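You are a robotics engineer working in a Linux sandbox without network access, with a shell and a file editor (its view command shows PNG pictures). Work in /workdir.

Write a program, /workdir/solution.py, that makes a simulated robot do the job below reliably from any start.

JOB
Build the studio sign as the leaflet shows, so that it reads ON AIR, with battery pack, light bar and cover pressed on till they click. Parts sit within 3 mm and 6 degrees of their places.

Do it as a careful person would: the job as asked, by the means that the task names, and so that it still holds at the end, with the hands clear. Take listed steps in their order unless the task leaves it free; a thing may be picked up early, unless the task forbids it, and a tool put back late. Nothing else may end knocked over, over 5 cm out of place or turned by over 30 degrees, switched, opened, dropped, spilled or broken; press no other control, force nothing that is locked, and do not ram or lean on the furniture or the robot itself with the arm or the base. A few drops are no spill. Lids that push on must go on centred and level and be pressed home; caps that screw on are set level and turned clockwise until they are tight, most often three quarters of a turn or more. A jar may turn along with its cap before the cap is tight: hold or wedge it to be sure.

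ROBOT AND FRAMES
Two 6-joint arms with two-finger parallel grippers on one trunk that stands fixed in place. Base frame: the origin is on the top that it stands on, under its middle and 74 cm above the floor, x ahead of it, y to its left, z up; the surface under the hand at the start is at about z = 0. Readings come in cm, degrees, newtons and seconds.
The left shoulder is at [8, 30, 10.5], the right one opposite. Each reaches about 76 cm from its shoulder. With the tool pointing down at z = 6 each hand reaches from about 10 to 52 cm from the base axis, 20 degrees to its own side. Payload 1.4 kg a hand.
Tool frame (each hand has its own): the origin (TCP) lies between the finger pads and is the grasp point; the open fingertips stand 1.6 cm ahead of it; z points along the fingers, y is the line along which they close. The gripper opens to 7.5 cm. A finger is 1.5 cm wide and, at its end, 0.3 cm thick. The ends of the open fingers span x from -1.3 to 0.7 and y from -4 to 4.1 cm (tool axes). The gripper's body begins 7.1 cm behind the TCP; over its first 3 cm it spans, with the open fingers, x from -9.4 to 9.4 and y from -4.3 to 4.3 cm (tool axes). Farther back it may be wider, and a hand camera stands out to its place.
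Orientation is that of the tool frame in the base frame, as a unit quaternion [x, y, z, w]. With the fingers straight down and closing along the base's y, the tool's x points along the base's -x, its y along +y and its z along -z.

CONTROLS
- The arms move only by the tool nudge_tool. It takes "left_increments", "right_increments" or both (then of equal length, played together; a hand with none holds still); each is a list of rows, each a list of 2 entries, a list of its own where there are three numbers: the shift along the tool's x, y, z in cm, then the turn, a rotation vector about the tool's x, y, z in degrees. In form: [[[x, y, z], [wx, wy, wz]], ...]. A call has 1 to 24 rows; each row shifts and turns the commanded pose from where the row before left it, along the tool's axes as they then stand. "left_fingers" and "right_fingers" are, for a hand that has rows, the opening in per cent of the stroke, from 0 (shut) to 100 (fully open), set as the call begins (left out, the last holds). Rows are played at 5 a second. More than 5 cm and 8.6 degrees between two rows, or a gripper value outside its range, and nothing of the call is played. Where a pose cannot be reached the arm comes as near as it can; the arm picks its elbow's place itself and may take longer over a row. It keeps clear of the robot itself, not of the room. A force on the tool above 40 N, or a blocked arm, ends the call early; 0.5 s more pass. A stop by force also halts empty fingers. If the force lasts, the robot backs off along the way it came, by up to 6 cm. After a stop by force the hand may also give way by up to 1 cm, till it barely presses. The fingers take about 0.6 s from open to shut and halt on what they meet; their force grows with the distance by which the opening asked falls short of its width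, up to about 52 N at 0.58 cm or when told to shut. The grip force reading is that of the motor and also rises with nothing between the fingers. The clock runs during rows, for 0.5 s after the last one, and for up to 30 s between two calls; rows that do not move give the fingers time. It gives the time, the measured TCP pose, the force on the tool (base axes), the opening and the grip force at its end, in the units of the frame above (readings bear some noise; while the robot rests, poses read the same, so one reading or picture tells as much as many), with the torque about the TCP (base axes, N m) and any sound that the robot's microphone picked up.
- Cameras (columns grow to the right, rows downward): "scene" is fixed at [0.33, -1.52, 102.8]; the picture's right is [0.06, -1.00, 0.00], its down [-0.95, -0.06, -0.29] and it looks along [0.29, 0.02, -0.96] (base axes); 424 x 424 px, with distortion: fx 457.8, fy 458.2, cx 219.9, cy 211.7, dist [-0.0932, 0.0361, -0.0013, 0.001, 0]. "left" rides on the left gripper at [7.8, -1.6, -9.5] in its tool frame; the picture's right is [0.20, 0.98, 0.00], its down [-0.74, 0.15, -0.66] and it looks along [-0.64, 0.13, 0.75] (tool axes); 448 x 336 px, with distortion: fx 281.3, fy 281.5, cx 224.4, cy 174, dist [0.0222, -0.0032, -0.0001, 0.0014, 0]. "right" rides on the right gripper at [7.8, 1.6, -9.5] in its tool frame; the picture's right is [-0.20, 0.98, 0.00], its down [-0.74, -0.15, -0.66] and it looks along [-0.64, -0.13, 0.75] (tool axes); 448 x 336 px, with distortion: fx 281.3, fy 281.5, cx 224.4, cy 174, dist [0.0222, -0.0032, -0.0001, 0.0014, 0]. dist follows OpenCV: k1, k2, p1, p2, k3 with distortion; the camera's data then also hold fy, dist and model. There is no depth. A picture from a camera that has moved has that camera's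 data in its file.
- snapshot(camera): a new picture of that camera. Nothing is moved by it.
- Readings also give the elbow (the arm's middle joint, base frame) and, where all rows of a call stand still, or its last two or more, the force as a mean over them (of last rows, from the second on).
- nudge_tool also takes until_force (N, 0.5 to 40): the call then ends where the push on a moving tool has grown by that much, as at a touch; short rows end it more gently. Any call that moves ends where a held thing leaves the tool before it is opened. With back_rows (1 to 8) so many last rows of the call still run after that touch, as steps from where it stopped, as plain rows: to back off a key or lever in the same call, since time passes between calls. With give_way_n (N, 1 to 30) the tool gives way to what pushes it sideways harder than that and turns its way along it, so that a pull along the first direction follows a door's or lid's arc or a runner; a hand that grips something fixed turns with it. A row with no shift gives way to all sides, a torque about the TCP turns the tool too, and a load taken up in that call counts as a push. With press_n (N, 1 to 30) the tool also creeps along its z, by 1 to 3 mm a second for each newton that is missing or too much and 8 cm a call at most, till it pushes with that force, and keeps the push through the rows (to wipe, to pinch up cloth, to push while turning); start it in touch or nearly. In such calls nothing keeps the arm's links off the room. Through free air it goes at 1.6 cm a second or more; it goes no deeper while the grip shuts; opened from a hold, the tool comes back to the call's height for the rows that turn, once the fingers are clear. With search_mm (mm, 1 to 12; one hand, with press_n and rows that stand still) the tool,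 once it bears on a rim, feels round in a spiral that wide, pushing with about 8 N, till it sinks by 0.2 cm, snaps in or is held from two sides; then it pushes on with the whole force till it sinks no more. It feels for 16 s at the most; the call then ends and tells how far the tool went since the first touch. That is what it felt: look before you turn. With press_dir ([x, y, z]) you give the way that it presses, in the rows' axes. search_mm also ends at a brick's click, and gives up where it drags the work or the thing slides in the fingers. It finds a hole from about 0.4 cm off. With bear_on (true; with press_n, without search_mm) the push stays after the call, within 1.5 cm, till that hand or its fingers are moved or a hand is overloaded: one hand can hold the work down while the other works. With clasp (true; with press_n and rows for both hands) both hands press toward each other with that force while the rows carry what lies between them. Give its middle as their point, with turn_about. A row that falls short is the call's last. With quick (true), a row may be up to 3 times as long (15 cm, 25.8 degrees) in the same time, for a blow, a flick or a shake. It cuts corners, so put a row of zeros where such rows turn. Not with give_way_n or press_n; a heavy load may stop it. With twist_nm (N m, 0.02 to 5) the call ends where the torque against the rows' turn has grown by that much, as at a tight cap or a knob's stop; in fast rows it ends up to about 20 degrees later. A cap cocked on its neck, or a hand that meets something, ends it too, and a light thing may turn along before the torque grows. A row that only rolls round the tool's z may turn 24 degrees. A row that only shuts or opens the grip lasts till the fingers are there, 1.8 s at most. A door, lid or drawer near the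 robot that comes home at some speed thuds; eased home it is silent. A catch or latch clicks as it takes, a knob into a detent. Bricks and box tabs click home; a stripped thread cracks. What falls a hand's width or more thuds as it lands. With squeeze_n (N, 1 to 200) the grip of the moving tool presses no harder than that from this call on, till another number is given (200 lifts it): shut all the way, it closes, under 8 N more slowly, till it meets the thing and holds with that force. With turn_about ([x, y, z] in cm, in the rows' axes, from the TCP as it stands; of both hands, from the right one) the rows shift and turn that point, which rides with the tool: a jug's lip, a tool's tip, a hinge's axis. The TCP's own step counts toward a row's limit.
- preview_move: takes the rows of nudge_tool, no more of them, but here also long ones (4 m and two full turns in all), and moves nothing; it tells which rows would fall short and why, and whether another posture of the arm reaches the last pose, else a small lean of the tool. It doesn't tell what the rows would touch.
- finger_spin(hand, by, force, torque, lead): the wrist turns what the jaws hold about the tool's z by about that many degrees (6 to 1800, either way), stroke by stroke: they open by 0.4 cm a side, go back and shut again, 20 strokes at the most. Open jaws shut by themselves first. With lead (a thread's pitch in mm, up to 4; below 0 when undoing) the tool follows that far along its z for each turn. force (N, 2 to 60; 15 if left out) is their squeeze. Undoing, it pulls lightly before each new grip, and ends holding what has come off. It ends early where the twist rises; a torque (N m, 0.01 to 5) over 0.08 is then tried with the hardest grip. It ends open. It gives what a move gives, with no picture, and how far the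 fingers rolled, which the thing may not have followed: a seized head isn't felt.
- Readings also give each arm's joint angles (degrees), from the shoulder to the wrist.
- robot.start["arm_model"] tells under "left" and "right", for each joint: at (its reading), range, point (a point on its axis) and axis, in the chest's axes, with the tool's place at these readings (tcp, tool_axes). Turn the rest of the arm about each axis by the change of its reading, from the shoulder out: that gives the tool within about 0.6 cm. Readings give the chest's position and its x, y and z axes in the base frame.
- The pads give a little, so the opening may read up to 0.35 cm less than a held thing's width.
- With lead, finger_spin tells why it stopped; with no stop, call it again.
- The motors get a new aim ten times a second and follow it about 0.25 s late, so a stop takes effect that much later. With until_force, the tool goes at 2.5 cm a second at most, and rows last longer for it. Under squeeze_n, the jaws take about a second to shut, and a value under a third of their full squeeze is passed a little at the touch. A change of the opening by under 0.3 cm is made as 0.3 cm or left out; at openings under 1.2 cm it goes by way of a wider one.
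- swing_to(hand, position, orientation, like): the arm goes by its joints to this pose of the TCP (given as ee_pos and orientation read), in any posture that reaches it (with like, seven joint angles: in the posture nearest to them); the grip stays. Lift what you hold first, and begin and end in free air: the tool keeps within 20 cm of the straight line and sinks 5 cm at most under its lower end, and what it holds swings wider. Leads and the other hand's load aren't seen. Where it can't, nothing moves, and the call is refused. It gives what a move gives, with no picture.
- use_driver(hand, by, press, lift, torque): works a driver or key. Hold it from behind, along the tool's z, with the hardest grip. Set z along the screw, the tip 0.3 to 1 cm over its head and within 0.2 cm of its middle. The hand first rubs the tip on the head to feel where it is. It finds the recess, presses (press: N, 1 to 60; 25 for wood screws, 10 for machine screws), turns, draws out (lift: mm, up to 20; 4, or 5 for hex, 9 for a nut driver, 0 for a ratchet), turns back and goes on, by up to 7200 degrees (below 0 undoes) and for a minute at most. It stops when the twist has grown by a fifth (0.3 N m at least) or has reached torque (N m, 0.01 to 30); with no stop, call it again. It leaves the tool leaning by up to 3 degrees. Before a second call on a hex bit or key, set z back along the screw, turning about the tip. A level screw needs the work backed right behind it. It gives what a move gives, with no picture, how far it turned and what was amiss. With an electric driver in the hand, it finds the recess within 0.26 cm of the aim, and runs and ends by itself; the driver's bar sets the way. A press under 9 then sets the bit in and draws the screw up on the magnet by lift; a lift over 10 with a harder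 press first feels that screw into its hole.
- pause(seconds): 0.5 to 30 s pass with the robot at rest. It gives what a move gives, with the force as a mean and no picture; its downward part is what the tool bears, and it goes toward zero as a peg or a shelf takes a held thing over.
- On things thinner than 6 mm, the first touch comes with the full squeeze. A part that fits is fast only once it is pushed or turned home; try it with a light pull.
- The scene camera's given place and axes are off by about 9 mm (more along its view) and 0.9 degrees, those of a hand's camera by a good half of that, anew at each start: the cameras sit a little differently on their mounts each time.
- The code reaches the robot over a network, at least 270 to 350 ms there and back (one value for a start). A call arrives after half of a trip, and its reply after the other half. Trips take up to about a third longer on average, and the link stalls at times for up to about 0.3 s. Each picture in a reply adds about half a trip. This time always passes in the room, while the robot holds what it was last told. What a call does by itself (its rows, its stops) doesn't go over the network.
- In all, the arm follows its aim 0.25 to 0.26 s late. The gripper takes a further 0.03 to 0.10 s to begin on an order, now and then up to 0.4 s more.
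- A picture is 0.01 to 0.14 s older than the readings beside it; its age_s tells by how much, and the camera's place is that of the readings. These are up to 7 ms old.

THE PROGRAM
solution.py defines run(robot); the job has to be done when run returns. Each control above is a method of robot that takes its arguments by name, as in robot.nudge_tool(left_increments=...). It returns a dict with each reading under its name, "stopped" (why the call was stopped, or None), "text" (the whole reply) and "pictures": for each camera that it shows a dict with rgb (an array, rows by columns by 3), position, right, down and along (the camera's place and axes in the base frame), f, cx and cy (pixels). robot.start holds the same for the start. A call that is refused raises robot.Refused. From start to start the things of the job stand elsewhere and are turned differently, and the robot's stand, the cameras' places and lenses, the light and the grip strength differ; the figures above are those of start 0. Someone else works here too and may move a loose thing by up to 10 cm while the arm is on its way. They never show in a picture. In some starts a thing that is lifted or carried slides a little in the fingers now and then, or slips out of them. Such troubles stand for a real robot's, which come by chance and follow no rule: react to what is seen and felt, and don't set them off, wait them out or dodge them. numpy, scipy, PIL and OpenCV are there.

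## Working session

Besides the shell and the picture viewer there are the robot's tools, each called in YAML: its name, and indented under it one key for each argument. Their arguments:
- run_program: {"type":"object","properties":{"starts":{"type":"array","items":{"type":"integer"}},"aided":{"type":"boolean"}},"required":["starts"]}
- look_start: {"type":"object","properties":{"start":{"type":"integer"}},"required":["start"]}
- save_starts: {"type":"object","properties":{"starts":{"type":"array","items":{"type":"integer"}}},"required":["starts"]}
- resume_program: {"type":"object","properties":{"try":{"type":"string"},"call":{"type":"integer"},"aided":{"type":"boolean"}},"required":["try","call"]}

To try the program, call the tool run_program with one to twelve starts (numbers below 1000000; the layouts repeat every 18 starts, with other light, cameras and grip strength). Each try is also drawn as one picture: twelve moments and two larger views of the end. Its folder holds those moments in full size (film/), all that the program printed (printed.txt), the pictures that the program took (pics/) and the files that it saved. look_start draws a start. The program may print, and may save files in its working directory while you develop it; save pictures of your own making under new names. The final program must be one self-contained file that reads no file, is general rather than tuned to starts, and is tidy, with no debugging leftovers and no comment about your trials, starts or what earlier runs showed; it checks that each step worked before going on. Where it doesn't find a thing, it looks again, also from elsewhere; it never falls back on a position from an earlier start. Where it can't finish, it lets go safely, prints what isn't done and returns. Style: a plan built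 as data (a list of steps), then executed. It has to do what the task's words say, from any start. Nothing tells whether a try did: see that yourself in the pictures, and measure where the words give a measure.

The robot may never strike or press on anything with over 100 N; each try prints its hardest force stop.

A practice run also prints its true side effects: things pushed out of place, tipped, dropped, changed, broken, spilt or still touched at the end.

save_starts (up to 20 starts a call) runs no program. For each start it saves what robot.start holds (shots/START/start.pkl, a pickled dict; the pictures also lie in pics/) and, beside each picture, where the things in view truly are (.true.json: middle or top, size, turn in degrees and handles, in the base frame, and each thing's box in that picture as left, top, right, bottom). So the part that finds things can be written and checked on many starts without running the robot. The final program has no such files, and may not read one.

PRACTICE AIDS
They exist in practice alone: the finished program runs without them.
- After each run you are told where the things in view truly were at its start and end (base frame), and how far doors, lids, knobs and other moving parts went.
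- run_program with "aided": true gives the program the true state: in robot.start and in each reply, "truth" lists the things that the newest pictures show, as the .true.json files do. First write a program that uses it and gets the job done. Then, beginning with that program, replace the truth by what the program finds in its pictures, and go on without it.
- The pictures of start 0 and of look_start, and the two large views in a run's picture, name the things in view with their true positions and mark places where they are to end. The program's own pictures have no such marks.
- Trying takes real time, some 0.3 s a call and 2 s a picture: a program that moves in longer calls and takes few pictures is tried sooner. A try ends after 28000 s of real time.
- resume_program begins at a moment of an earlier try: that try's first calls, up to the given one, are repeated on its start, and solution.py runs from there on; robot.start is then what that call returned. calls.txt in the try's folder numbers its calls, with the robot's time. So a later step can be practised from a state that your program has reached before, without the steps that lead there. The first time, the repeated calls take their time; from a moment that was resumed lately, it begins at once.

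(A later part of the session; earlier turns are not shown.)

```bash
cd /workdir; cat src/h_world.py src/i_eyes.py
```

```text
# ---------------------------------------------------------------- the work space and travel through it

FIXTURES = ([box((-BOARD_HALF[0], -BOARD_HALF[1], -1), (*BOARD_HALF, BOARD_TOP)),
             box((PLINTH_X - PLINTH_HALF[0], -PLINTH_HALF[1], 0), (PLINTH_X + PLINTH_HALF[0], PLINTH_HALF[1], PLINTH_TOP))]
            + [box((-0.76, -0.99, 0), (0.76, 0.99, POST_TOP), shift(PANEL_X, s * 11.81, 0)) for s in (-1, 1)]
            + [box((-0.34, -0.34, 0), (0.34, 0.34, PIN_TOP), shift(PANEL_X, s * PIN_Y, 0)) for s in (-1, 1)]
            + [box((-1.21, -2.31, 0), (1.21, 2.31, SOCKET_TOP), shift(x, y, 0)) for x, y in SOCKETS]
            + [box((x - 0.9, -19.6, 0), (x + 0.9, -17, 2.6)) for x in (-7.5, 7.5)]
            + [box((x - 0.6, -32.6, 0), (x + 0.6, -26.4, 1.4)) for x in (-9, 9)])
ROBOT_FIXTURES = ([box((-5.5, -5.5, 0), (5.5, 5.5, 1)), box((-4, -4, 0), (4, 4, 6)), box((-2.5, -2.5, 0), (2.5, 2.5, 120))]
                  + [box((2, y - 10.5, 0), (10, y + 10.5, 1)) for y in (-FOOT_Y, FOOT_Y)])
ABOVE_LOOSE_THINGS = 8.0


class World:
    """The arms, the parts and all that stands in the way, in the frame of the site."""

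    def __init__(self, robot):
        self.calibration = Calibration(np.eye(4))
        self.arms = {side: Arm(robot, side, self.calibration) for side in SIDE}
        self.parts = {}
        self.surroundings = []

    def other(self, arm):
        return self.arms["left" if arm.side == "right" else "right"]

    def standing(self, skip=()):
        """The parts whose places are known and that no hand holds."""
        held = [arm.part for arm in self.arms.values()]
        return [part for part in self.parts.values() if part.pose is not None and part not in held and part not in skip]

    def obstacles(self, skip=()):
        base = self.calibration.base()
        return (FIXTURES + self.surroundings + [(base @ T, half) for T, half in ROBOT_FIXTURES]
                + [(part.pose @ T, half) for part in self.standing(skip) for T, half in part.boxes])

    def rooted(self, arm):
        """What an arm leaves in the way even when it is parked, with the berth that the robot gives it."""
        return [(T, half + 1.2) for T, half in arm.boxes(PARKED)[7:10]]

    def balls(self, arm, postures, opening, load=None):
        """Centres and radii of the balls that fill the hand, its load (balls in the tool frame) and the arm."""
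        T, chain = self.calibration.forward(arm.side, postures)
        hand = gripper_balls(arm.mount, opening)
        hand = hand if load is None else np.vstack([hand, load])
        links, radii = link_balls(chain)
        centres = hand[:, :3] @ T[:, :3, :3].transpose(0, 2, 1) + T[:, None, :3, 3]
        return np.concatenate([centres, links], 1), np.append(hand[:, 3], radii), T

    def own_clearance(self, arm, centres, radii):
        """The gap between a hand and its own arm's foot and upper arm."""
        hand, upper = centres[:, :-11], centres[:, -11:-8]
        foot = apply(self.calibration.base(), [(FOOT_X, SIDE[arm.side] * FOOT_Y, z) for z in (3, 9)])
        own = np.concatenate([upper, np.broadcast_to(foot, (len(centres), 2, 3))], 1)
        return (np.linalg.norm(hand[:, :, None] - own[:, None], axis=3) - radii[:-11, None] - 6).min((1, 2))

    def room(self, arm, postures, opening, obstacles, load=None):
        centres, radii, _ = self.balls(arm, postures, opening, load)
        return np.minimum(clearance(centres, radii, obstacles, 6), self.own_clearance(arm, centres, radii))

    def margin(self, arm, q):
        spread = self.calibration.uncertainty(arm.side, q, self.calibration.forward(arm.side, q)[0][:3, 3])
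        return 1.3 + 1.3 * math.sqrt(np.linalg.eigvalsh(spread[:3, :3])[-1])

    def load(self, arm):
        if arm.part is None:
            return None
        return carried(arm.hold, arm.part.balls)

    def route(self, arm, goal):
        """A path that keeps its distance and, but for its ends, stays above the loose things; None if there is none."""
        other = self.other(arm)
        obstacles, load = self.obstacles() + other.boxes(), self.load(arm)
        if other.part is not None:
            obstacles += [(other.pose() @ other.hold @ T, half) for T, half in other.part.boxes]
        margin = self.margin(arm, goal)

        def measure(postures):
            centres, radii, T = self.balls(arm, postures, arm.opening, load)
            room = np.minimum(clearance(centres, radii, obstacles, margin + 0.1), self.own_clearance(arm, centres, radii))
            return room, (centres[..., 2] - radii).min(1), T[:, :3, 3]

        ends = np.array([arm.q, goal])
        end_room, end_low, end_place = measure(ends)

        def is_free(postures):
            room, low, place = measure(postures)
            away = np.linalg.norm((postures[:, None] - ends) * JOINT_LEVER, axis=2)
            aside = np.linalg.norm((place[:, None] - end_place)[..., :2], axis=2)
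            return ((leeway(postures) >= min(2, leeway(ends).min() - 1))
                    & (room >= np.minimum(margin, (end_room - 0.15 + 0.15 * away).min(1)))
                    & (low >= np.minimum(ABOVE_LOOSE_THINGS, (end_low - 1.5 + 0.7 * aside).min(1))))

        return find_path(arm.q, goal, is_free)

    def way(self, arm, goal, make_way=True):
        """A path to a posture, or None; the other arm makes way if it must and may."""
        if leeway(goal) < -2:
            return None
        other = self.other(arm)
        may_move = make_way and np.abs(other.q - PARKED).max() > 5
        centres, radii, _ = self.balls(arm, goal[None], arm.opening, self.load(arm))
        crowded = may_move and clearance(centres, radii, other.boxes(), table=-math.inf)[0] < 4
        path = None if crowded else self.route(arm, goal)
        if path is None and may_move:
            self.travel(other, PARKED, False)
            path = self.route(arm, goal)
        return path

    def go_along(self, arm, path):
        if not arm.sweep(path, 3.4 if arm.part is None else 2.6):
            raise Trouble(f"the {arm.side} arm was stopped on its way: {arm.hitch}")

    def travel(self, arm, goal, make_way=True):
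        path = self.way(arm, goal, make_way)
        if path is None:
            raise Trouble(f"no free way for the {arm.side} arm")
        self.go_along(arm, path)


PARKED = np.array([-80.0, -18, 96, 78, 90, 0])


# ---------------------------------------------------------------- looking

def corners(obstacle):
    T, half = obstacle
    return apply(T, lattice(*[(-h, h) for h in half]))


def blueness(rgb):
    r, g, b = np.moveaxis(rgb, -1, 0)
    return np.clip((np.minimum(b - r, 2 * (g - r)) / (r + g + b + 10) - 0.03) / 0.04, -1, 1)


def find_board(view):
    """The board's pose in the frame of the view, from its colour; None if nothing like it is seen."""
    xs, ys = np.arange(-5, 80, 0.5), np.arange(-85, 85, 0.5)
    pixels = view.project(lattice(xs, ys, [BOARD_TOP])).reshape(len(xs), len(ys), 2)
    top_view = (view.lookup(blueness(view.rgb), pixels) * view.lookup(view.free, pixels)).astype(np.float32)
    best = (1500, None)
    for turn in range(-20, 21, 2):
        local = lattice(np.arange(-22, 22.1, 0.5), np.arange(-42, 42.1, 0.5), [0]) @ rot(Z, turn)
        beyond = (np.abs(local[:, :2]) - BOARD_HALF).max(1)
        plinth = (np.abs(local[:, :2] - (PLINTH_X, 0)) < PLINTH_HALF).all(1)
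        template = np.where(plinth, -1, np.where(beyond < 0, 1, -1.0 * (beyond < 3))).reshape(89, 169)
        match = cv2.matchTemplate(top_view, template.astype(np.float32), cv2.TM_CCORR)
        i, j = np.unravel_index(match.argmax(), match.shape)
        if match[i, j] > best[0]:
            best = (match[i, j], pose(rot(Z, turn), (xs[i] + 22, ys[j] + 42, 0)))
    return best[1]


def tool_orientations():
    return np.array([rot(Z, turn) @ rot(Y, pitch) @ rot(X, roll) @ DOWN
                     for turn in range(0, 360, 15) for pitch in range(-42, 43, 12) for roll in range(-40, 41, 20)])


ORIENTATIONS = tool_orientations()
SURPRISE = np.diag([0.2, 0.2, 0.2, 0.25, 0.25, 0.25]) ** 2


class Eyes:
    """Takes pictures, ties them to the site and finds places to look from."""

    def __init__(self, robot, world):
        self.robot, self.world = robot, world
        self.scene_pose = None

    def occluders(self, skip=()):
        return [(SITE, np.eye(4))] + [(part.shape, part.pose) for part in self.world.standing(skip)] + [
            (arm.part.shape, arm.pose() @ arm.hold) for arm in self.world.arms.values()
            if arm.part is not None and arm.part not in skip]

    def hide_arms(self, view, arms, grow):
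        for arm in arms:
            boxes = arm.boxes()
            hulls = [apply(arm.pose(), hull) for hull in finger_hulls(arm.opening)]
            view.free = view.free & ~cover(view, hulls + [corners(b) for b in boxes[:4] + boxes[7:]], grow)

    def match_site(self, view, pivot, covariance):
        others = self.occluders()[1:]
        return match_edges(lambda motion: edge_samples([view], SITE, np.eye(4), [(shape, motion @ T) for shape, T in others],
                                                       motion), pivot, covariance)

    def find_site(self):
        """Finds the board in the scene picture, and from it where the robot stands."""
        view = View(self.robot.snapshot(camera="scene")["pictures"]["scene"])
        self.hide_arms(view, self.world.arms.values(), 4)
        board = find_board(view)
        if board is None:
            raise Trouble("the work board is not to be seen")
        given = view.T
        view.T = inv(board) @ given
        motion, _, fit = self.match_site(view, np.zeros(3), np.diag([1, 1, 0.7, 0.7, 0.7, 1.5]) ** 2)
        view.T = inv(motion) @ view.T
        if fit.mean() < 0.3:
            raise Trouble("the work board is not clearly seen")
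        self.scene_pose = view.T
        board = given @ inv(view.T)
        ray = board[:3, 3] - given[:3, 3]
        middle = given[:3, 3] - ray * given[2, 3] / ray[2]
        self.world.calibration.stand = inv(pose(rot(Z, rotvec(board[:3, :3])[2]), middle))
        return view

    def scene(self):
        view = View(self.robot.snapshot(camera="scene")["pictures"]["scene"])
        view.T = self.scene_pose
        self.hide_arms(view, self.world.arms.values(), 2)
        return view

    def calibrate_mount(self, arm):
        shots = []
        for opening in (4.5, 2.0, STROKE):
            arm.fingers(opening)
            shots.append((View(self.robot.snapshot(camera=arm.side)["pictures"][arm.side]), arm.opening))
        arm.mount, fit = fit_mount(arm.side, shots)
        return fit

    def look(self, arm):
        """A picture of the arm's camera, placed by the edges of the site, which also calibrates the arm."""
        view = View(self.robot.snapshot(camera=arm.side)["pictures"][arm.side])
        arm.note(inverse(arm.side, view.T @ inv(nominal_mount(arm.side))))
        view.arm = arm
        view.T = arm.pose() @ arm.mount
        view.free = view.frame & ~gripper_mask(view, arm.mount, arm.opening)
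        self.hide_arms(view, [self.world.other(arm)], 2)
        self.register(view)
        return view

    def register(self, view):
        """Learns from the site's edges in a view where its arm really is. A poor match calls for a wider search."""
        arm, calibration = view.arm, self.world.calibration
        pivot, doubt = arm.pose()[:3, 3], calibration.uncertainty(arm.side, arm.q, arm.pose()[:3, 3])
        spread = doubt + SURPRISE
        motion, samples, fit = self.match_site(view, pivot, spread)
        view.fit = 0
        if len(fit) > 250 and fit.mean() < 0.6:
            wider = self.match_site(view, pivot, spread + 25 * SURPRISE)
            if wider[2].mean() > max(0.62, fit.mean() + 0.1):
                motion, samples, fit = wider
                spread = spread + 25 * SURPRISE
                calibration.forget(arm.side)
        if len(fit) < 20 or fit.mean() < (0.45 if np.trace(doubt[:3, :3]) < 1 else 0.62):
            return
        _, points, tangents = samples[0]
        axis = np.abs(tangents).argmax(1)
        sound = np.array([fit[axis == k].sum() > 3 + 0.33 * (axis == k).sum() for k in range(3)])[axis]
        if sound.sum() >= max(15, len(sound) / 2):
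            _, H, g, _ = fit_motion([(view, points[sound], tangents[sound])], pivot, spread, (2, 2), motion)
            calibration.learn(arm.side, arm.q, pivot, H, -g)
            view.T, view.fit = arm.pose() @ arm.mount, fit.mean()

    def fit_part(self, part, place, views, covariance):
        """The pose near place that best suits the views, and how well it does (0 to 1)."""
        others = self.occluders([part])
        motion, _, fit = match_edges(lambda motion: edge_samples(views, part.shape, place, others, motion),
                                     apply(place, part.middle), covariance)
        return motion @ place, fit.mean()

    def measure_held(self, arm, views, slack):
        """Corrects where the part sits in the hand; slack is how far (cm) it may have slid between the pads."""
        tool, hold = arm.pose(), arm.grasp.between_pads(arm.hold)
        lever = apply(hold, arm.part.middle) - (0, 0, 0.5)
        spread = np.diag([slack, 0.04, slack, 0.5, 1 + 8 * slack, 0.5]) ** 2
        J = np.kron(np.eye(2), tool[:3, :3]) @ np.block([[np.eye(3), np.radians(np.cross(np.eye(3), lever)).T],
                                                         [np.zeros((3, 3)), np.eye(3)]])
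        place, fit = self.fit_part(arm.part, tool @ hold, views, J @ spread @ J.T)
        if fit > 0.3:
            arm.hold = inv(tool) @ place
        return fit

    def in_sight(self, eye, points, skip=(), screens=()):
        """The share of the points that nothing known hides from the eye."""
        hidden = screened(list(screens) + self.world.surroundings, points, eye)
        for shape, T in self.occluders(skip):
            hidden |= shape.hides(T, points, eye)
        return 1 - hidden.mean()

    def vantages(self, arms, points, distance, dislike, skip=(), keep_clear=()):
        """Arms and postures that show the points, the best first; dislike rates lines of sight (unit vectors, n by 3)."""
        target, obstacles, found = np.mean(points, 0), self.world.obstacles() + list(keep_clear), []
        for arm in arms:
            costs, postures = [], []
            for scale, column, row in lattice((0.75, 1, 1.25, 1.6, 2.1), (-0.2, 0, 0.2), (-0.18, -0.38)):
                sight = ORIENTATIONS @ arm.mount[:3, :3] @ unit((column, row, 1))
                T = np.tile(np.eye(4), (len(sight), 1, 1))
                T[:, :3, :3] = ORIENTATIONS
                T[:, :3, 3] = target - scale * distance * sight - ORIENTATIONS @ arm.mount[:3, 3]
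                q = arm.joints(T)
                usable = (leeway(q) > 3) & (T[:, 2, 3] > ABOVE_LOOSE_THINGS + 1.6)
                local = ((points - T[:, None, :3, 3]) @ ORIENTATIONS - arm.mount[:3, 3]) @ arm.mount[:3, :3]
                u, v = local[..., 0] / local[..., 2], local[..., 1] / local[..., 2]
                framed = (np.abs(u) < 0.72) & (v > -0.56) & ((v < -0.06) | (np.abs(u) < 0.15) & (v < 0.3))
                cost = (dislike(sight) + 2.5 * abs(math.log(scale)) + 2 * abs(column) + 4 * (1 - framed.mean(1))
                        + np.linalg.norm((q - arm.q) * JOINT_LEVER, axis=1) / 80)
                costs.append(cost[usable])
                postures.append(q[usable])
            costs, postures = np.concatenate(costs), np.vstack(postures)
            mine = []
            for batch in np.array_split(np.argsort(costs), 1 + len(costs) // 200):
                if not len(batch) or len(mine) >= 12 and costs[batch[0]] > sorted(c for c, _, _ in mine)[4] or len(mine) > 80:
                    break
                centres, radii, T = self.world.balls(arm, postures[batch], arm.opening)
                room = self.world.room(arm, postures[batch], arm.opening, obstacles)
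                for k in np.flatnonzero(((centres[..., 2] - radii).min(1) > ABOVE_LOOSE_THINGS)
                                        & (room > self.world.margin(arm, postures[batch[0]]) + 0.3)):
                    q = postures[batch[k]]
                    if all(np.abs(q - other).max() > 10 for _, _, other in mine):
                        seen = self.in_sight(apply(T[k], arm.mount[:3, 3]), points, skip, keep_clear)
                        mine.append((costs[batch[k]] + 6 * (1 - seen), arm, q))
            found += mine
        return [(arm, q) for _, arm, q in sorted(found, key=lambda option: option[0])]

    def go_to_see(self, arms, points, distance, dislike, skip=(), keep_clear=()):
        """Takes one of the arms to where it sees the points well; None if none can get there."""
        tried = []
        for arm, q in self.vantages(arms, points, distance, dislike, skip, keep_clear):
            if len(tried) < 4 and all(other is not arm or np.abs(q - before).max() > 20 for other, before in tried):
                tried.append((arm, q))
                path = self.world.way(arm, q, not keep_clear)
                if path:
                    self.world.go_along(arm, path)
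                    return arm
        return None
```

```bash
cd /workdir; cat src/j_plan.py src/l_skills.py
```

```text
# ---------------------------------------------------------------- choosing hands and grasps

LIFT, RELEASE_GAP = 3.0, 1.0
APPROACH_GAP = 2.4
PICK_STYLES = ((APPROACH_GAP, 0, 0), (1.3, 0, 1.5), (1.3, 6, 5), (1.3, -6, 5), (1.1, 12, 10), (1.1, -12, 10))
MEETING_TURNS = Rotation.random(1500, random_state=1).as_matrix()
MEETING_PLACES = lattice((24, 31), (-9, 0, 9), (21, 28))


def stand_off(part, grasp):
    """How far the hand goes back from a grasp until its fingertips are well clear of the part."""
    return apply(inv(grasp.T), part.shape.corners)[:, 2].min().clip(-4.5, 0) * -1 + 3.6


class Option:
    """One way of doing a move, with its cost."""

    def __init__(self, cost, arm, grasp, **details):
        self.cost, self.arm, self.grasp = cost, arm, grasp
        self.__dict__.update(details)


def cheapest(options):
    return min(options, key=lambda option: option.cost, default=None)


class Planner:
    """Works out which hand takes a part, how, and whether it must be set down or handed over on its way."""

    def __init__(self, world):
        self.world = world
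        self.rooted = None

    def strain(self, arm, tools):
        """A cost for each run of tool poses (..., k, 4, 4); infinite where one is out of reach."""
        spare = leeway(arm.joints(tools)).min(-1)
        return np.where(spare > 2, 12 / np.maximum(spare, 2), np.inf)

    def tightness(self, arm, tools, opening, obstacles):
        """A cost for poses that lead away from a part, the first of them at the part; infinite where one collides."""
        centres, radii, _ = self.world.balls(arm, arm.joints(tools), opening)
        radii = radii + 0.4 * (radii > 1.5)
        obstacles = obstacles + self.rooted[self.world.other(arm).side]
        room = np.minimum(clearance(centres, radii, obstacles, 2), self.world.own_clearance(arm, centres, radii))
        return math.inf if room.min() < 0.1 or room[-1] < 0.4 else 1.2 / (room[1:].min() + 0.15)

    def ways_in(self, part, grasp, place, lean=np.eye(4)):
        back = stand_off(part, grasp)
        return np.array([place @ grasp.T @ lean @ shift(0, 0, -d) for d in (0, 1, (1 + back) / 2, back)])

    def pick(self, arm, part, grasp, place, obstacles, styles=PICK_STYLES):
        """The grasp as an option, with a narrower opening or a sideways lean if the room calls for it."""
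        if (place @ grasp.T)[2, 2] > -0.3:
            return None
        best = None
        for extra, angle, penalty in styles:
            if best and grasp.cost + penalty > best.cost:
                break
            opening = min(STROKE, grasp.width + extra)
            lean = turn_at(rot(X, angle), FINGERTIP) @ shift(0, 0, -opening / 2 * math.sin(math.radians(abs(angle))))
            tools = self.ways_in(part, grasp, place, lean)
            cost = grasp.cost + penalty + self.strain(arm, np.vstack([tools, [shift(0, 0, LIFT) @ tools[0]]]))
            if np.isfinite(cost):
                cost += self.tightness(arm, tools, opening, obstacles)
            if cost < (best.cost if best else math.inf):
                best = Option(cost, arm, grasp, opening=opening, lean=lean)
        return best

    def put(self, arm, part, grasp, place, rise, obstacles):
        """The cost of lowering the part onto a place from rise above it, letting go and drawing back."""
        down = np.array([shift(0, 0, h) @ place @ grasp.T for h in (0, 1, rise / 2, rise)])
        away = self.ways_in(part, grasp, place)
        cost = grasp.cost + self.strain(arm, np.vstack([down, away]))
        for tools, opening in ((away, grasp.width + RELEASE_GAP), (down, grasp.width)):
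            if np.isfinite(cost):
                cost += self.tightness(arm, tools, opening, obstacles) / 2
        return cost

    def survey(self):
        self.rooted = {side: self.world.rooted(arm) for side, arm in self.world.arms.items()}

    def picks(self, part, place):
        self.survey()
        obstacles = self.world.obstacles([part])
        found = [self.pick(arm, part, grasp, place, obstacles) for arm in self.world.arms.values() for grasp in part.grasps]
        return [option for option in found if option]

    def seatings(self, part, holds=None):
        obstacles = self.world.obstacles([part])
        holds = holds or [(arm, grasp) for arm in self.world.arms.values() for grasp in part.grasps]
        found = [cheapest(Option(self.put(arm, part, grasp, seat, part.depth + 2, obstacles) + 1.5 * grasp.cost,
                                 arm, grasp, seat=seat) for seat in part.seats)
                 for arm, grasp in holds if grasp.T[2, 2] < -0.3]
        return [option for option in found if np.isfinite(option.cost)]

    def spots(self, part, attitude):
        """Free places on the board or the table for the part, turned about the vertical from an attitude."""
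        resting = pose(attitude) @ shift(-part.middle)
        resting[2, 3] -= apply(resting, part.shape.corners)[:, 2].min()
        reach = np.linalg.norm(apply(resting, part.shape.corners)[:, :2], axis=1).max()
        points = lattice(np.arange(-24, 12, 2.5), np.arange(-32, 33, 2.5))
        beyond = (np.abs(points) - BOARD_HALF).max(1)
        points = np.column_stack([points, np.where(beyond < 0, BOARD_TOP, 0)])[np.abs(beyond) > min(reach, 3.5) + 0.7]
        turns = np.array([pose(rot(Z, turn)) for turn in range(0, 360, 20)])
        places = np.array([shift(point) @ turns for point in points]).reshape(-1, 4, 4)
        feeler = np.unique(np.round(apply(resting, part.balls[:, :3]) * (1, 1, 0) / 1.5) * 1.5, axis=0) + (0, 0, 2.4)
        centres = feeler @ places[:, :3, :3].transpose(0, 2, 1) + places[:, None, :3, 3]
        obstacles = [b for b in self.world.obstacles([part]) if b is not FIXTURES[0]]
        return places[clearance(centres, np.full(len(feeler), 2.3), obstacles) > 0] @ resting

    def relay(self, part, firsts, lasts, attitude=np.eye(3)):
        """The best of the first holds for setting the part down so that one of the last holds can take it up."""
        places, obstacles = self.spots(part, attitude), self.world.obstacles([part])
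        firsts, lasts = [sorted((o for o in options if attitude[2] @ o.grasp.T[:3, 2] < -0.3), key=lambda o: o.cost)[:14]
                         for options in (firsts, lasts)]
        if not (len(places) and firsts and lasts):
            return None
        tables = [np.array([o.cost + self.strain(o.arm, (places @ o.grasp.T @ shift(0, 0, -2))[:, None]) for o in options])
                  for options in (firsts, lasts)]
        hope = tables[0].min(0) + tables[1].min(0)
        best = None
        for k in np.argsort(hope)[:60]:
            if not hope[k] < (best.cost - 1.5 if best else math.inf):
                break
            first = cheapest(Option(firsts[i].cost + self.put(firsts[i].arm, part, firsts[i].grasp, places[k], LIFT, obstacles),
                                    firsts[i].arm, firsts[i].grasp) for i in np.argsort(tables[0][:, k])[:3])
            onward = [(lasts[i].cost, self.pick(lasts[i].arm, part, lasts[i].grasp, places[k], obstacles, PICK_STYLES[:1]))
                      for i in np.argsort(tables[1][:, k])[:3]]
            cost = first.cost + min([c + option.cost for c, option in onward if option], default=math.inf)
            if cost < (best.cost if best else math.inf):
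                best = Option(cost, first.arm, first.grasp, move="set down", place=places[k])
        return best

    def hand_gap(self, part, giver, taker):
        """The least gap between two hands on one part, while the one comes and the other leaves."""
        def hand(option, extra, back):
            return carried(option.grasp.T @ shift(0, 0, -back), gripper_balls(option.arm.mount, option.grasp.width + extra))

        holding, taking = hand(giver, 0, 0), hand(taker, 0, 0)
        return min([ball_gap(holding, hand(taker, APPROACH_GAP, back)) for back in (0, 2.5)]
                   + [ball_gap(taking, hand(giver, RELEASE_GAP, back)) for back in (0, 2.5)])

    def meeting(self, part, giver, taker, places, hope, obstacles):
        """The first of the places where both arms are clear of each other and of the room."""
        for k in np.argsort(hope)[:25]:
            if np.isinf(hope[k]):
                break
            tools = [self.ways_in(part, o.grasp, places[k])[[0, -1]] for o in (giver, taker)]
            if np.isinf(self.strain(giver.arm, tools[0]) + self.strain(taker.arm, tools[1])):
                continue
            postures = [o.arm.joints(T) for o, T in zip((giver, taker), tools)]
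            links = [link_boxes(self.world.calibration.forward(o.arm.side, q[0])[1]) for o, q in zip((giver, taker), postures)]
            if all(self.world.room(o.arm, q, o.grasp.width + 2, obstacles + other).min() > 2.5
                   for o, q, other in zip((giver, taker), postures, links[::-1])):
                return k
        return None

    def hand_over(self, part, givers, takers):
        """The best pair of holds, and a place in the air where the part can go from the one to the other."""
        places = np.tile(np.eye(4), (len(MEETING_PLACES), len(MEETING_TURNS), 1, 1))
        places[..., :3, :3] = MEETING_TURNS
        places[..., :3, 3] = MEETING_PLACES[:, None] - MEETING_TURNS @ part.middle
        places = (self.world.calibration.base() @ places).reshape(-1, 4, 4)
        obstacles, tables, best = self.world.obstacles([part]), {}, None

        def table(option):
            if option not in tables:
                tools = places @ option.grasp.T
                tables[option] = self.strain(option.arm, tools[:, None]) + 2 * (1 + tools[:, 2, 2]) ** 2
            return tables[option]

        pairs = sorted(((a.cost + b.cost, a, b) for a in givers for b in takers if a.arm is not b.arm), key=lambda p: p[0])
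        for cost, giver, taker in pairs[:1500]:
            if best and cost + 3 > best.cost:
                break
            between = self.hand_gap(part, giver, taker)
            if between > 0.5:
                hope = table(giver) + table(taker)
                cost += 2 / between
                if cost + hope.min() < (best.cost if best else math.inf):
                    k = self.meeting(part, giver, taker, places, hope, obstacles)
                    if k is not None and cost + hope[k] < (best.cost if best else math.inf):
                        best = Option(cost + hope[k], giver.arm, giver.grasp, move="hand over", place=places[k], taker=taker)
        return best

    def onward_holds(self, part, seatings):
        """All holds from which one more transfer should lead to a hold for seating."""
        found = []
        for arm in self.world.arms.values():
            takers = sorted((s for s in seatings if s.arm is not arm), key=lambda s: s.cost)[:6]
            for grasp in part.grasps:
                option = Option(grasp.cost + 4, arm, grasp)
                hand = carried(grasp.T, gripper_balls(arm.mount, grasp.width + RELEASE_GAP))
                if (grasp.T[2, 2] < -0.6 and (hand[:, 2] - hand[:, 3]).min() > 0.2
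                        or any(self.hand_gap(part, option, taker) > 0.6 for taker in takers)):
                    found.append(option)
        return found

    def next_move(self, part, holds):
        """Of the holds that the part may be in, the best, with what to do next: seat, set down or hand over."""
        self.survey()
        seatings = self.seatings(part)
        options = [Option(hold.cost + s.cost, s.arm, s.grasp, move="seat", seat=s.seat) for hold in holds
                   for s in ([s for s in seatings if (s.arm, s.grasp) == (hold.arm, hold.grasp)]
                             if hold.grasp in part.grasps else self.seatings(part, [(hold.arm, hold.grasp)]))]

        def consider(search, effort, lasts, *more):
            if holds and lasts and (cheapest(holds).cost + cheapest(lasts).cost + effort + 2
                                    < min([option.cost for option in options], default=math.inf)):
                option = search(part, holds, lasts, *more)
                if option:
                    option.cost += effort
                    options.append(option)

        consider(self.relay, 4, seatings)
        consider(self.hand_over, 3, seatings)
        if not options:
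            onward = self.onward_holds(part, seatings)
            sides = [np.eye(3)] + [rot(axis, angle) for axis in (X, Y) for angle in (-90, 90)]
            consider(self.relay, 4, onward, max(sides, key=lambda R: R[2] @ part.pose[2, :3]))
            consider(self.hand_over, 3, onward)
        if not options:
            raise Trouble(f"no way to take the {part.name} to its place")
        return cheapest(options)


# ---------------------------------------------------------------- handling the parts

TIPS = np.array([(-0.15, -1, 1.6), (-0.15, 1, 1.6), (0, 0, -1.0)])
RESTING_SPREAD = np.diag([0.5, 0.5, 0.15, 0.7, 0.7, 3]) ** 2


def underside(part):
    return part.shape.corners[::2]


class Hands:
    """Picks parts up, passes them on and puts them down."""

    def __init__(self, world, eyes, planner):
        self.world, self.eyes, self.planner = world, eyes, planner

    def held(self, arm):
        """The present hold as an option for the planner."""
        grasp = copy.copy(arm.grasp)
        grasp.T = inv(arm.hold)
        return Option(0, arm, grasp)

    def watcher(self, arm, place):
        """Takes the other hand to where it sees the held part come down on a place; None if it cannot get there."""
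        part, other = arm.part, self.world.other(arm)
        other.fingers(STROKE)
        keep_clear = [b for h in (0, part.depth + 3) for b in arm.boxes(arm.joints(shift(0, 0, h) @ place @ inv(arm.hold)))]
        low = apply(shift(0, 0, part.depth + 0.5) @ place, underside(part))
        points = np.vstack([low, (low + low.mean(0)) / 2, low + (0, 0, part.shape.high[2] / 2)])
        return self.eyes.go_to_see([other], points, 14 + part.shape.high[0],
                                   lambda sight: 10 * (np.abs(sight @ place[:3, 1]) - 0.7) ** 2 + 10 * (sight[:, 2] + 0.55) ** 2,
                                   [part], keep_clear)

    def check_hold(self, arm, slack, watcher=None):
        """Looks how the part sits in the hand."""
        views = [self.eyes.look(eye) for eye in (arm, watcher) if eye]
        if arm.part.tall and not watcher:
            views.append(self.eyes.scene())
        h0=arm.hold
        fit = self.eyes.measure_held(arm, views, slack)
        if fit < 0.45:
            fit = self.eyes.measure_held(arm, views, 1.2)
        print('  hold', ' '.join('%.2f'%getattr(v,'fit',0) for v in views), 'fit %.2f'%fit, untwist(arm.hold@inv(h0),h0[:3,3]), 'truth', truth_off(self.eyes.robot, arm.part, arm.pose()@arm.hold))

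    def close_on(self, arm, part, grasp, place):
        """Shuts the fingers on the part; the pads centre it, the rest of its pose stays as it was."""
        arm.fingers(0)
        if not -0.45 < arm.opening - grasp.width < 0.2:
            arm.fingers(min(STROKE, max(arm.opening, grasp.width) + RELEASE_GAP))
            return False
        off = untwist(inv(grasp.T) @ inv(place) @ arm.pose(), FINGERTIP)
        print('  closed', grasp.width, arm.opening, off)
        arm.part, arm.grasp = part, grasp
        arm.hold = grasp.between_pads(inv(arm.pose()) @ place)
        return True

    def pick_up(self, part, option):
        arm, grasp = option.arm, option.grasp
        arm.fingers(option.opening)
        self.world.travel(arm, arm.joints(self.planner.ways_in(part, grasp, part.pose, option.lean)[-1]))
        for attempt in range(3):
            place, fit = self.eyes.fit_part(part, part.pose, [self.eyes.look(arm)], RESTING_SPREAD)
            if attempt == 0: print('  pick fit %.2f' % fit, untwist(place @ inv(part.pose), apply(place, part.middle)))
            if fit < 0.3:
                part.lose(part.pose)
                raise Trouble(f"the {part.name} is not where it was")
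            part.pose = place
            tools = self.planner.ways_in(part, grasp, place, option.lean)
            miss = apply(inv(tools[-1]) @ arm.pose(), FINGERTIP) - FINGERTIP
            if np.linalg.norm(miss[:2]) < 0.35:
                break
            arm.slide(tools[-1])
        arm.slide(tools[1])
        arm.slide(tools[0], step=0.35)
        arm.settle(tools[0], TIPS, 0.15, 2)
        if not self.close_on(arm, part, grasp, place):
            arm.slide(tools[-1])
            part.lose(part.pose)
            raise Trouble(f"the fingers missed the {part.name}")
        arm.slide(shift(0, 0, LIFT) @ arm.pose(), step=0.5)

    def let_go(self, arm):
        part, grasp = arm.part, self.held(arm).grasp
        part.pose = arm.pose() @ arm.hold
        arm.part = None
        arm.fingers(min(STROKE, grasp.width + RELEASE_GAP))
        arm.slide(arm.pose() @ shift(0, 0, -stand_off(part, grasp)), step=0.5)

    def set_down(self, arm, place):
        part = arm.part
        self.world.travel(arm, arm.joints(shift(0, 0, LIFT) @ place @ inv(arm.hold)))
        self.check_hold(arm, 0.4)
        arm.slide(shift(0, 0, 0.8) @ place @ inv(arm.hold))
        arm.slide(shift(0, 0, -0.2) @ place @ inv(arm.hold), step=0.2, touching=True)
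        print('  down', untwist(arm.pose() @ arm.hold @ inv(place), place[:3, 3]))
        self.let_go(arm)

    def hand_over(self, giver, place, option):
        part, taker = giver.part, option.arm
        taker.fingers(min(STROKE, option.grasp.width + APPROACH_GAP))
        self.world.travel(giver, giver.joints(place @ inv(giver.hold)))
        self.check_hold(giver, 0.4)
        place = giver.pose() @ giver.hold
        self.world.travel(taker, taker.joints(self.planner.ways_in(part, option.grasp, place)[-1]), False)
        for attempt in range(3):
            view = self.eyes.look(taker)
            place, fit = self.eyes.fit_part(part, giver.pose() @ giver.hold, [view], np.diag([0.4, 0.4, 0.4, 1, 1, 1]) ** 2)
            print('  hand-over fit %.2f' % fit, untwist(place @ inv(giver.pose() @ giver.hold), apply(place, part.middle)))
            tools = self.planner.ways_in(part, option.grasp, place)
            miss = apply(inv(tools[-1]) @ taker.pose(), FINGERTIP) - FINGERTIP
            if np.linalg.norm(miss[:2]) < 0.35:
                break
            taker.slide(tools[-1])
        taker.slide(tools[1])
        taker.slide(tools[0], step=0.35)
        taker.settle(tools[0], TIPS, 0.15, 2)
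        if not self.close_on(taker, part, option.grasp, place):
            taker.slide(tools[-1])
            raise Trouble(f"the fingers missed the {part.name}")
        self.let_go(giver)

    def bring(self, part):
        """Takes the part, by as many transfers as it needs, into a hand that can seat it."""
        for transfer in range(6):
            arm = next((arm for arm in self.world.arms.values() if arm.part is part), None)
            if arm is None:
                self.eyes.locate(part)
                picks = self.planner.picks(part, part.pose)
                move = self.planner.next_move(part, picks)
                self.pick_up(part, next(p for p in picks if (p.arm, p.grasp) == (move.arm, move.grasp)))
                continue
            move = self.planner.next_move(part, [self.held(arm)])
            print(part.name, arm.side, move.move, round(move.cost, 1), arm.grasp.T[:3, 2], arm.reply['t'])
            if move.move == "seat":
                return arm, move.seat
            if move.move == "set down":
                self.set_down(arm, move.place)
            else:
                self.hand_over(arm, move.place, move.taker)
        raise Trouble(f"the {part.name} could not be brought to its place")
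```

```bash
cd /workdir; cat dev/aid.py dev/rec.py dev/e10.py dev/e9.py dev/mk.py; sed -n 1,200p runs/019_start1/solution.py >/dev/null; grep -n "fitting the parts" runs/019_start1/solution.py
```

```text
NAMES={'battery pack':'battery pack','light bar':'light bar',**{'letter '+c:c.lower()+'-shaped letter' for c in 'ONRIA'},'red panel':'red panel','cover':'sign cover'}
def make_parts(): return [battery_pack(),light_bar()]+[letter(c) for c in 'ONRIA']+[red_panel(),sign_cover()]
def truth_poses(part,t,b):
    ce=np.array(t['centre'])-b
    if t['tilt']<45: Rs=[rot(Z,t['yaw']+k)@rot(X,s*t['tilt']) for k in(0,180) for s in ((1,-1) if t['tilt']>1 else (1,))]
    else: Rs=[rot(Z,t['yaw']+k)@rot(X,90+s*(t['tilt']-90))@rot(Z,m) for k in(0,180) for m in(0,180) for s in ((1,-1) if t['tilt']>92 else (1,))]
    return [pose(R,ce)@shift(-part.middle) for R in Rs]
def surroundings(y): return [box((-.2,y-21.2,0),(15,y+21.2,30),pose(rot(Y,27),(16,0,0))),box((36,-150,0),(50,150,100)),box((7.3,37,0),(18,120,7.5)),box((14,52,0),(40,120,28)),box((-16,-62,0),(14,-38,15))]
TRUTH={}
def note_truth(r):
    for t in r.get('truth',[]): TRUTH[t['name']]=t
def aided_locate(self,part):
    w=self.world;note_truth(self.robot.snapshot(camera='scene'));b=np.array(TRUTH['blue work board']['centre'])*(1,1,0)
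    P=truth_poses(part,TRUTH[NAMES[part.name]],b)
    if part.pose is None: part.known=0
    if getattr(part,'known',0):
        T=min(P,key=lambda T:gap(T,part.pose)[1]);print('  locate: belief vs truth',untwist(part.pose@inv(T),T[:3,3]))
        if gap(T,part.pose)[0]<1: return
    part.pose=P[0];part.known=1
    if len(P)==2 and len(part.seats)==2: return
    n=P[0][:3,1] if abs(P[0][2,1])<.5 else P[0][:3,2]
    arm=self.go_to_see(list(w.arms.values()),apply(P[0],part.shape.corners),24 if part.shape.high[0]>5 else 16,lambda s:8*(np.abs(s@n)-.7)**2*3,[part])
    v=self.look(arm)
    def led(T):
        if 'bar' not in part.name or T[:3,2]@unit(v.T[:3,3]-T[:3,3])<.15: return 0
        c=v.lookup(v.rgb,v.project(apply(T,lattice(np.arange(-8.8,9,1.6),[0],[2.2]))));y=np.median((c[:,1]-c[:,2])/c.sum(1));print('  led',y);return .3 if y>.06 else -.3
    R=sorted(((T,f+led(T)) for T,f in (self.fit_part(part,T,[v],RESTING_SPREAD*(4 if 'panel' in part.name else 1)) for T in P)),key=lambda r:-r[1]);print('  locate',part.name,np.array([r[1] for r in R]));part.pose=R[0][0]
Eyes.locate=aided_locate
def setup(robot,cp=None):
    robot=Counted(robot);w=World(robot);e=Eyes(robot,w);pl=Planner(w);h=Hands(w,e,pl)
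    w.parts={p.name:p for p in make_parts()}
    if cp:
        more=restore(robot,w,e,cp);TRUTH.update(more['truth']);return robot,w,e,pl,h,more
    note_truth(robot.start)
    for arm in w.arms.values():
        arm.sweep([arm.q,np.array([0,12,70,84,90,0.]),np.array([0,-20,96,80,90,0.]),PARKED]);print('mount',e.calibrate_mount(arm))
    e.find_site();note_truth(robot.last);b=np.array(TRUTH['blue work board']['centre'])*(1,1,0)
    w.surroundings=surroundings(TRUTH['studio sign leaflet']['centre'][1]-b[1] if 'studio sign leaflet' in TRUTH else 0)
    for p in w.parts.values():
        if NAMES[p.name] in TRUTH: p.pose=truth_poses(p,TRUTH[NAMES[p.name]],b)[0]
    pts=lattice((-11,-2),(-10,10),[3.2])
    for side,s in SIDE.items():
        arm=w.arms[side]
        for az,dist,dy in ((-60,34,0),(10,28,8)):
            d=rot(Z,az*s)@rot(Y,55)@X
            if e.go_to_see([arm],pts+(0,dy*s,0),dist,lambda s:8*(1-s@d)): print('cal %.2f'%e.look(arm).fit)
    return robot,w,e,pl,h,{}
def truth_off(robot,part,T):
    note_truth(robot.last);t=TRUTH[NAMES[part.name]];b=np.array(TRUTH['blue work board']['centre'])*(1,1,0)
    return str(np.array(t['centre'])-b-apply(T,part.middle))+f" {t['yaw']} {t['tilt']}"

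# ---- development only
import pickle,time,sys
np.set_printoptions(precision=2,suppress=True,linewidth=200)
_n=[0]
_View_init=View.__init__
def _init(self,picture):
    _View_init(self,picture);self.picture=picture
View.__init__=_init
def keep(view,tag,**more):
    d=dict(picture=view.picture,T=view.T,free=np.packbits(view.free),tag=tag,fit=getattr(view,'fit',0),**more)
    pickle.dump(d,open(f'v{_n[0]:03d}.pkl','wb'));_n[0]+=1
_log=open('log.txt','w',buffering=1);_print=print
def print(*a,**k): _print(*a,file=_log,**k)
class Counted:
    def __init__(s,robot,n=0): s.robot=robot;s.n=n;s.start=robot.start;s.Refused=robot.Refused;s.last=robot.start
    def __getattr__(s,k):
        f=getattr(s.robot,k)
        def g(**a):
            r=f(**a);s.n+=1;s.last=r
            odd=[l for l in r.get('text','').split('\n') if l.strip() and not l.startswith(('t:','left_','right_','chest ','left joints allow','right joints allow','truth','stops so far','stopped in'))]
            if (odd or r.get('stopped')) and k!='snapshot': print('    !',s.n,(r.get('stopped') or '')[:110],[o[:150] for o in odd])
            return r
        return g
_look=Eyes.look
def _rec_look(self,arm):
    v=_look(self,arm)
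    keep(v,'look',side=arm.side,call=getattr(self.robot,'n',0),parts={p.name:p.pose for p in self.world.standing()},held={a.part.name:a.pose()@a.hold for a in self.world.arms.values() if a.part})
    return v
Eyes.look=_rec_look
def checkpoint(robot,w,e,tag,**more):
    d=dict(n=robot.n,cal=w.calibration.__dict__,scene=e.scene_pose,sur=w.surroundings,more=more,parts={p.name:(p.pose,p.seated) for p in w.parts.values()},
      arms={s:dict(mount=a.mount,q=a.q,lead=a.lead,heading=a.heading,hold=a.hold,opening=a.opening,part=a.part and a.part.name,grasp=a.grasp and a.grasp.__dict__) for s,a in w.arms.items()})
    pickle.dump(d,open(f'cp_{tag}.pkl','wb'));print('checkpoint',tag,robot.n)
def restore(robot,w,e,d):
    robot.n=d['n'];w.calibration.__dict__.update(d['cal']);e.scene_pose=d['scene'];w.surroundings=d['sur']
    for n,(P,s) in d['parts'].items(): w.parts[n].pose,w.parts[n].seated=P,s
    for s,x in d['arms'].items():
        a=w.arms[s];a.__dict__.update(x);a.part=w.parts.get(x['part'])
        if x['grasp']: a.grasp=Grasp.__new__(Grasp);a.grasp.__dict__.update(x['grasp'])
    return d['more']

_follow=Arm.follow;_moves=open('moves.txt','w',buffering=1)
def _rec_follow(self,postures,*a,**k):
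    q0,h0,l0=self.q,self.heading,self.lead;r=_follow(self,postures,*a,**k);R=self.reply;s=self.side
    _moves.write(repr([self.robot.n if hasattr(self.robot,'n') else 0,s,len(postures),int(k.get('touching',0))]+[np.round(x,3).tolist() for x in (q0,postures[-1],self.q,h0,self.heading,l0,self.lead,R[s+'_force'],R[s+'_wrist_torque'])])+'\n');return r
Arm.follow=_rec_follow
def run(robot):
    robot,w,e,pl,h,more=setup(robot);f=Fitter(w,e,h);rng=np.random.default_rng(5)
    f.checkpoint=lambda arm,seat:None
    def disturb(arm):
        P=arm.pose()@arm.hold;d=rng.normal(size=6)*(.12,.12,0,0,0,.5)*f.noise;print('   imposed',d[[0,1,5]]);arm.hold=inv(arm.pose())@twist(d,P[:3,3])@P
    f.disturb=disturb
    for name in ['battery pack','light bar','red panel','cover']:
      part=w.parts[name];print('==',name)
      for again in range(3):
        try:
            arm,seat=h.bring(part)
            w.travel(arm, arm.joints(shift(0, 0, part.depth + 2.5) @ seat @ inv(arm.hold)))
            watcher = h.watcher(arm, seat) if part.tall else None
            h.check_hold(arm, 0.5, watcher)
            checkpoint(robot,w,e,name.split()[-1],truth=TRUTH,seat=seat,side=arm.side,name=name)
            n=1+2*part.tall+part.on_pins
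            for k in range(n+3):
                f.noise=k<n;t=arm.reply['t']
                ok=f.enter(arm,seat,watcher);f.debug(arm,seat,f'TRIAL {k} {ok} {arm.reply["t"]-t:.0f}s',True)
                if ok and k>=n: break
                arm.slide(shift(0,0,part.depth+1.5-f.height(arm,seat)+1.2*part.tall)@arm.pose(),step=.4)
            else: return
            arm.clicked=False
            if part.tall: f.lower(arm,seat)
            f.press(arm, arm.hold[:3, 3], PRESSES if part.clicks else (5,))
            h.let_go(arm);part.pose=seat;f.eyes.look(arm);print('  result',arm.clicked,truth_off(robot,part,seat));break
        except Trouble as x: print('TROUBLE',x)
      else: return
def run(robot):
    robot,w,e,pl,h,more=setup(robot);f=Fitter(w,e,h)
    f.checkpoint=lambda arm,seat:checkpoint(robot,w,e,arm.part.name.split()[-1],truth=TRUTH,seat=seat,side=arm.side,name=arm.part.name)
    for name in ['battery pack','light bar','red panel','cover']:
        part=w.parts[name];print('==',name)
        for k in range(2):
          try: f.seat(*h.bring(part));break
          except Trouble as x: print('TROUBLE',x)
        else: return
"""python3 dev/mk.py experiment [checkpoint.pkl ...]"""
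import sys,glob,base64,zlib,pickle
s=''.join(open(f).read() for f in sorted(glob.glob('/workdir/src/*.py')))
s+=open('/workdir/dev/rec.py').read()
for f in sys.argv[1].split(','): s+=open(f'/workdir/dev/{f}.py').read()
if len(sys.argv)>2:
    s+=f"\nimport base64,zlib\nCP=pickle.loads(zlib.decompress(base64.b64decode({base64.b64encode(zlib.compress(open(sys.argv[2],'rb').read()))!r})))\n"
    print('call',pickle.load(open(sys.argv[2],'rb'))['n'])
else: s+="\nCP=None\n"
open('/workdir/solution.py','w').write(s)
1846:# ---------------------------------------------------------------- fitting the parts into the sign
```

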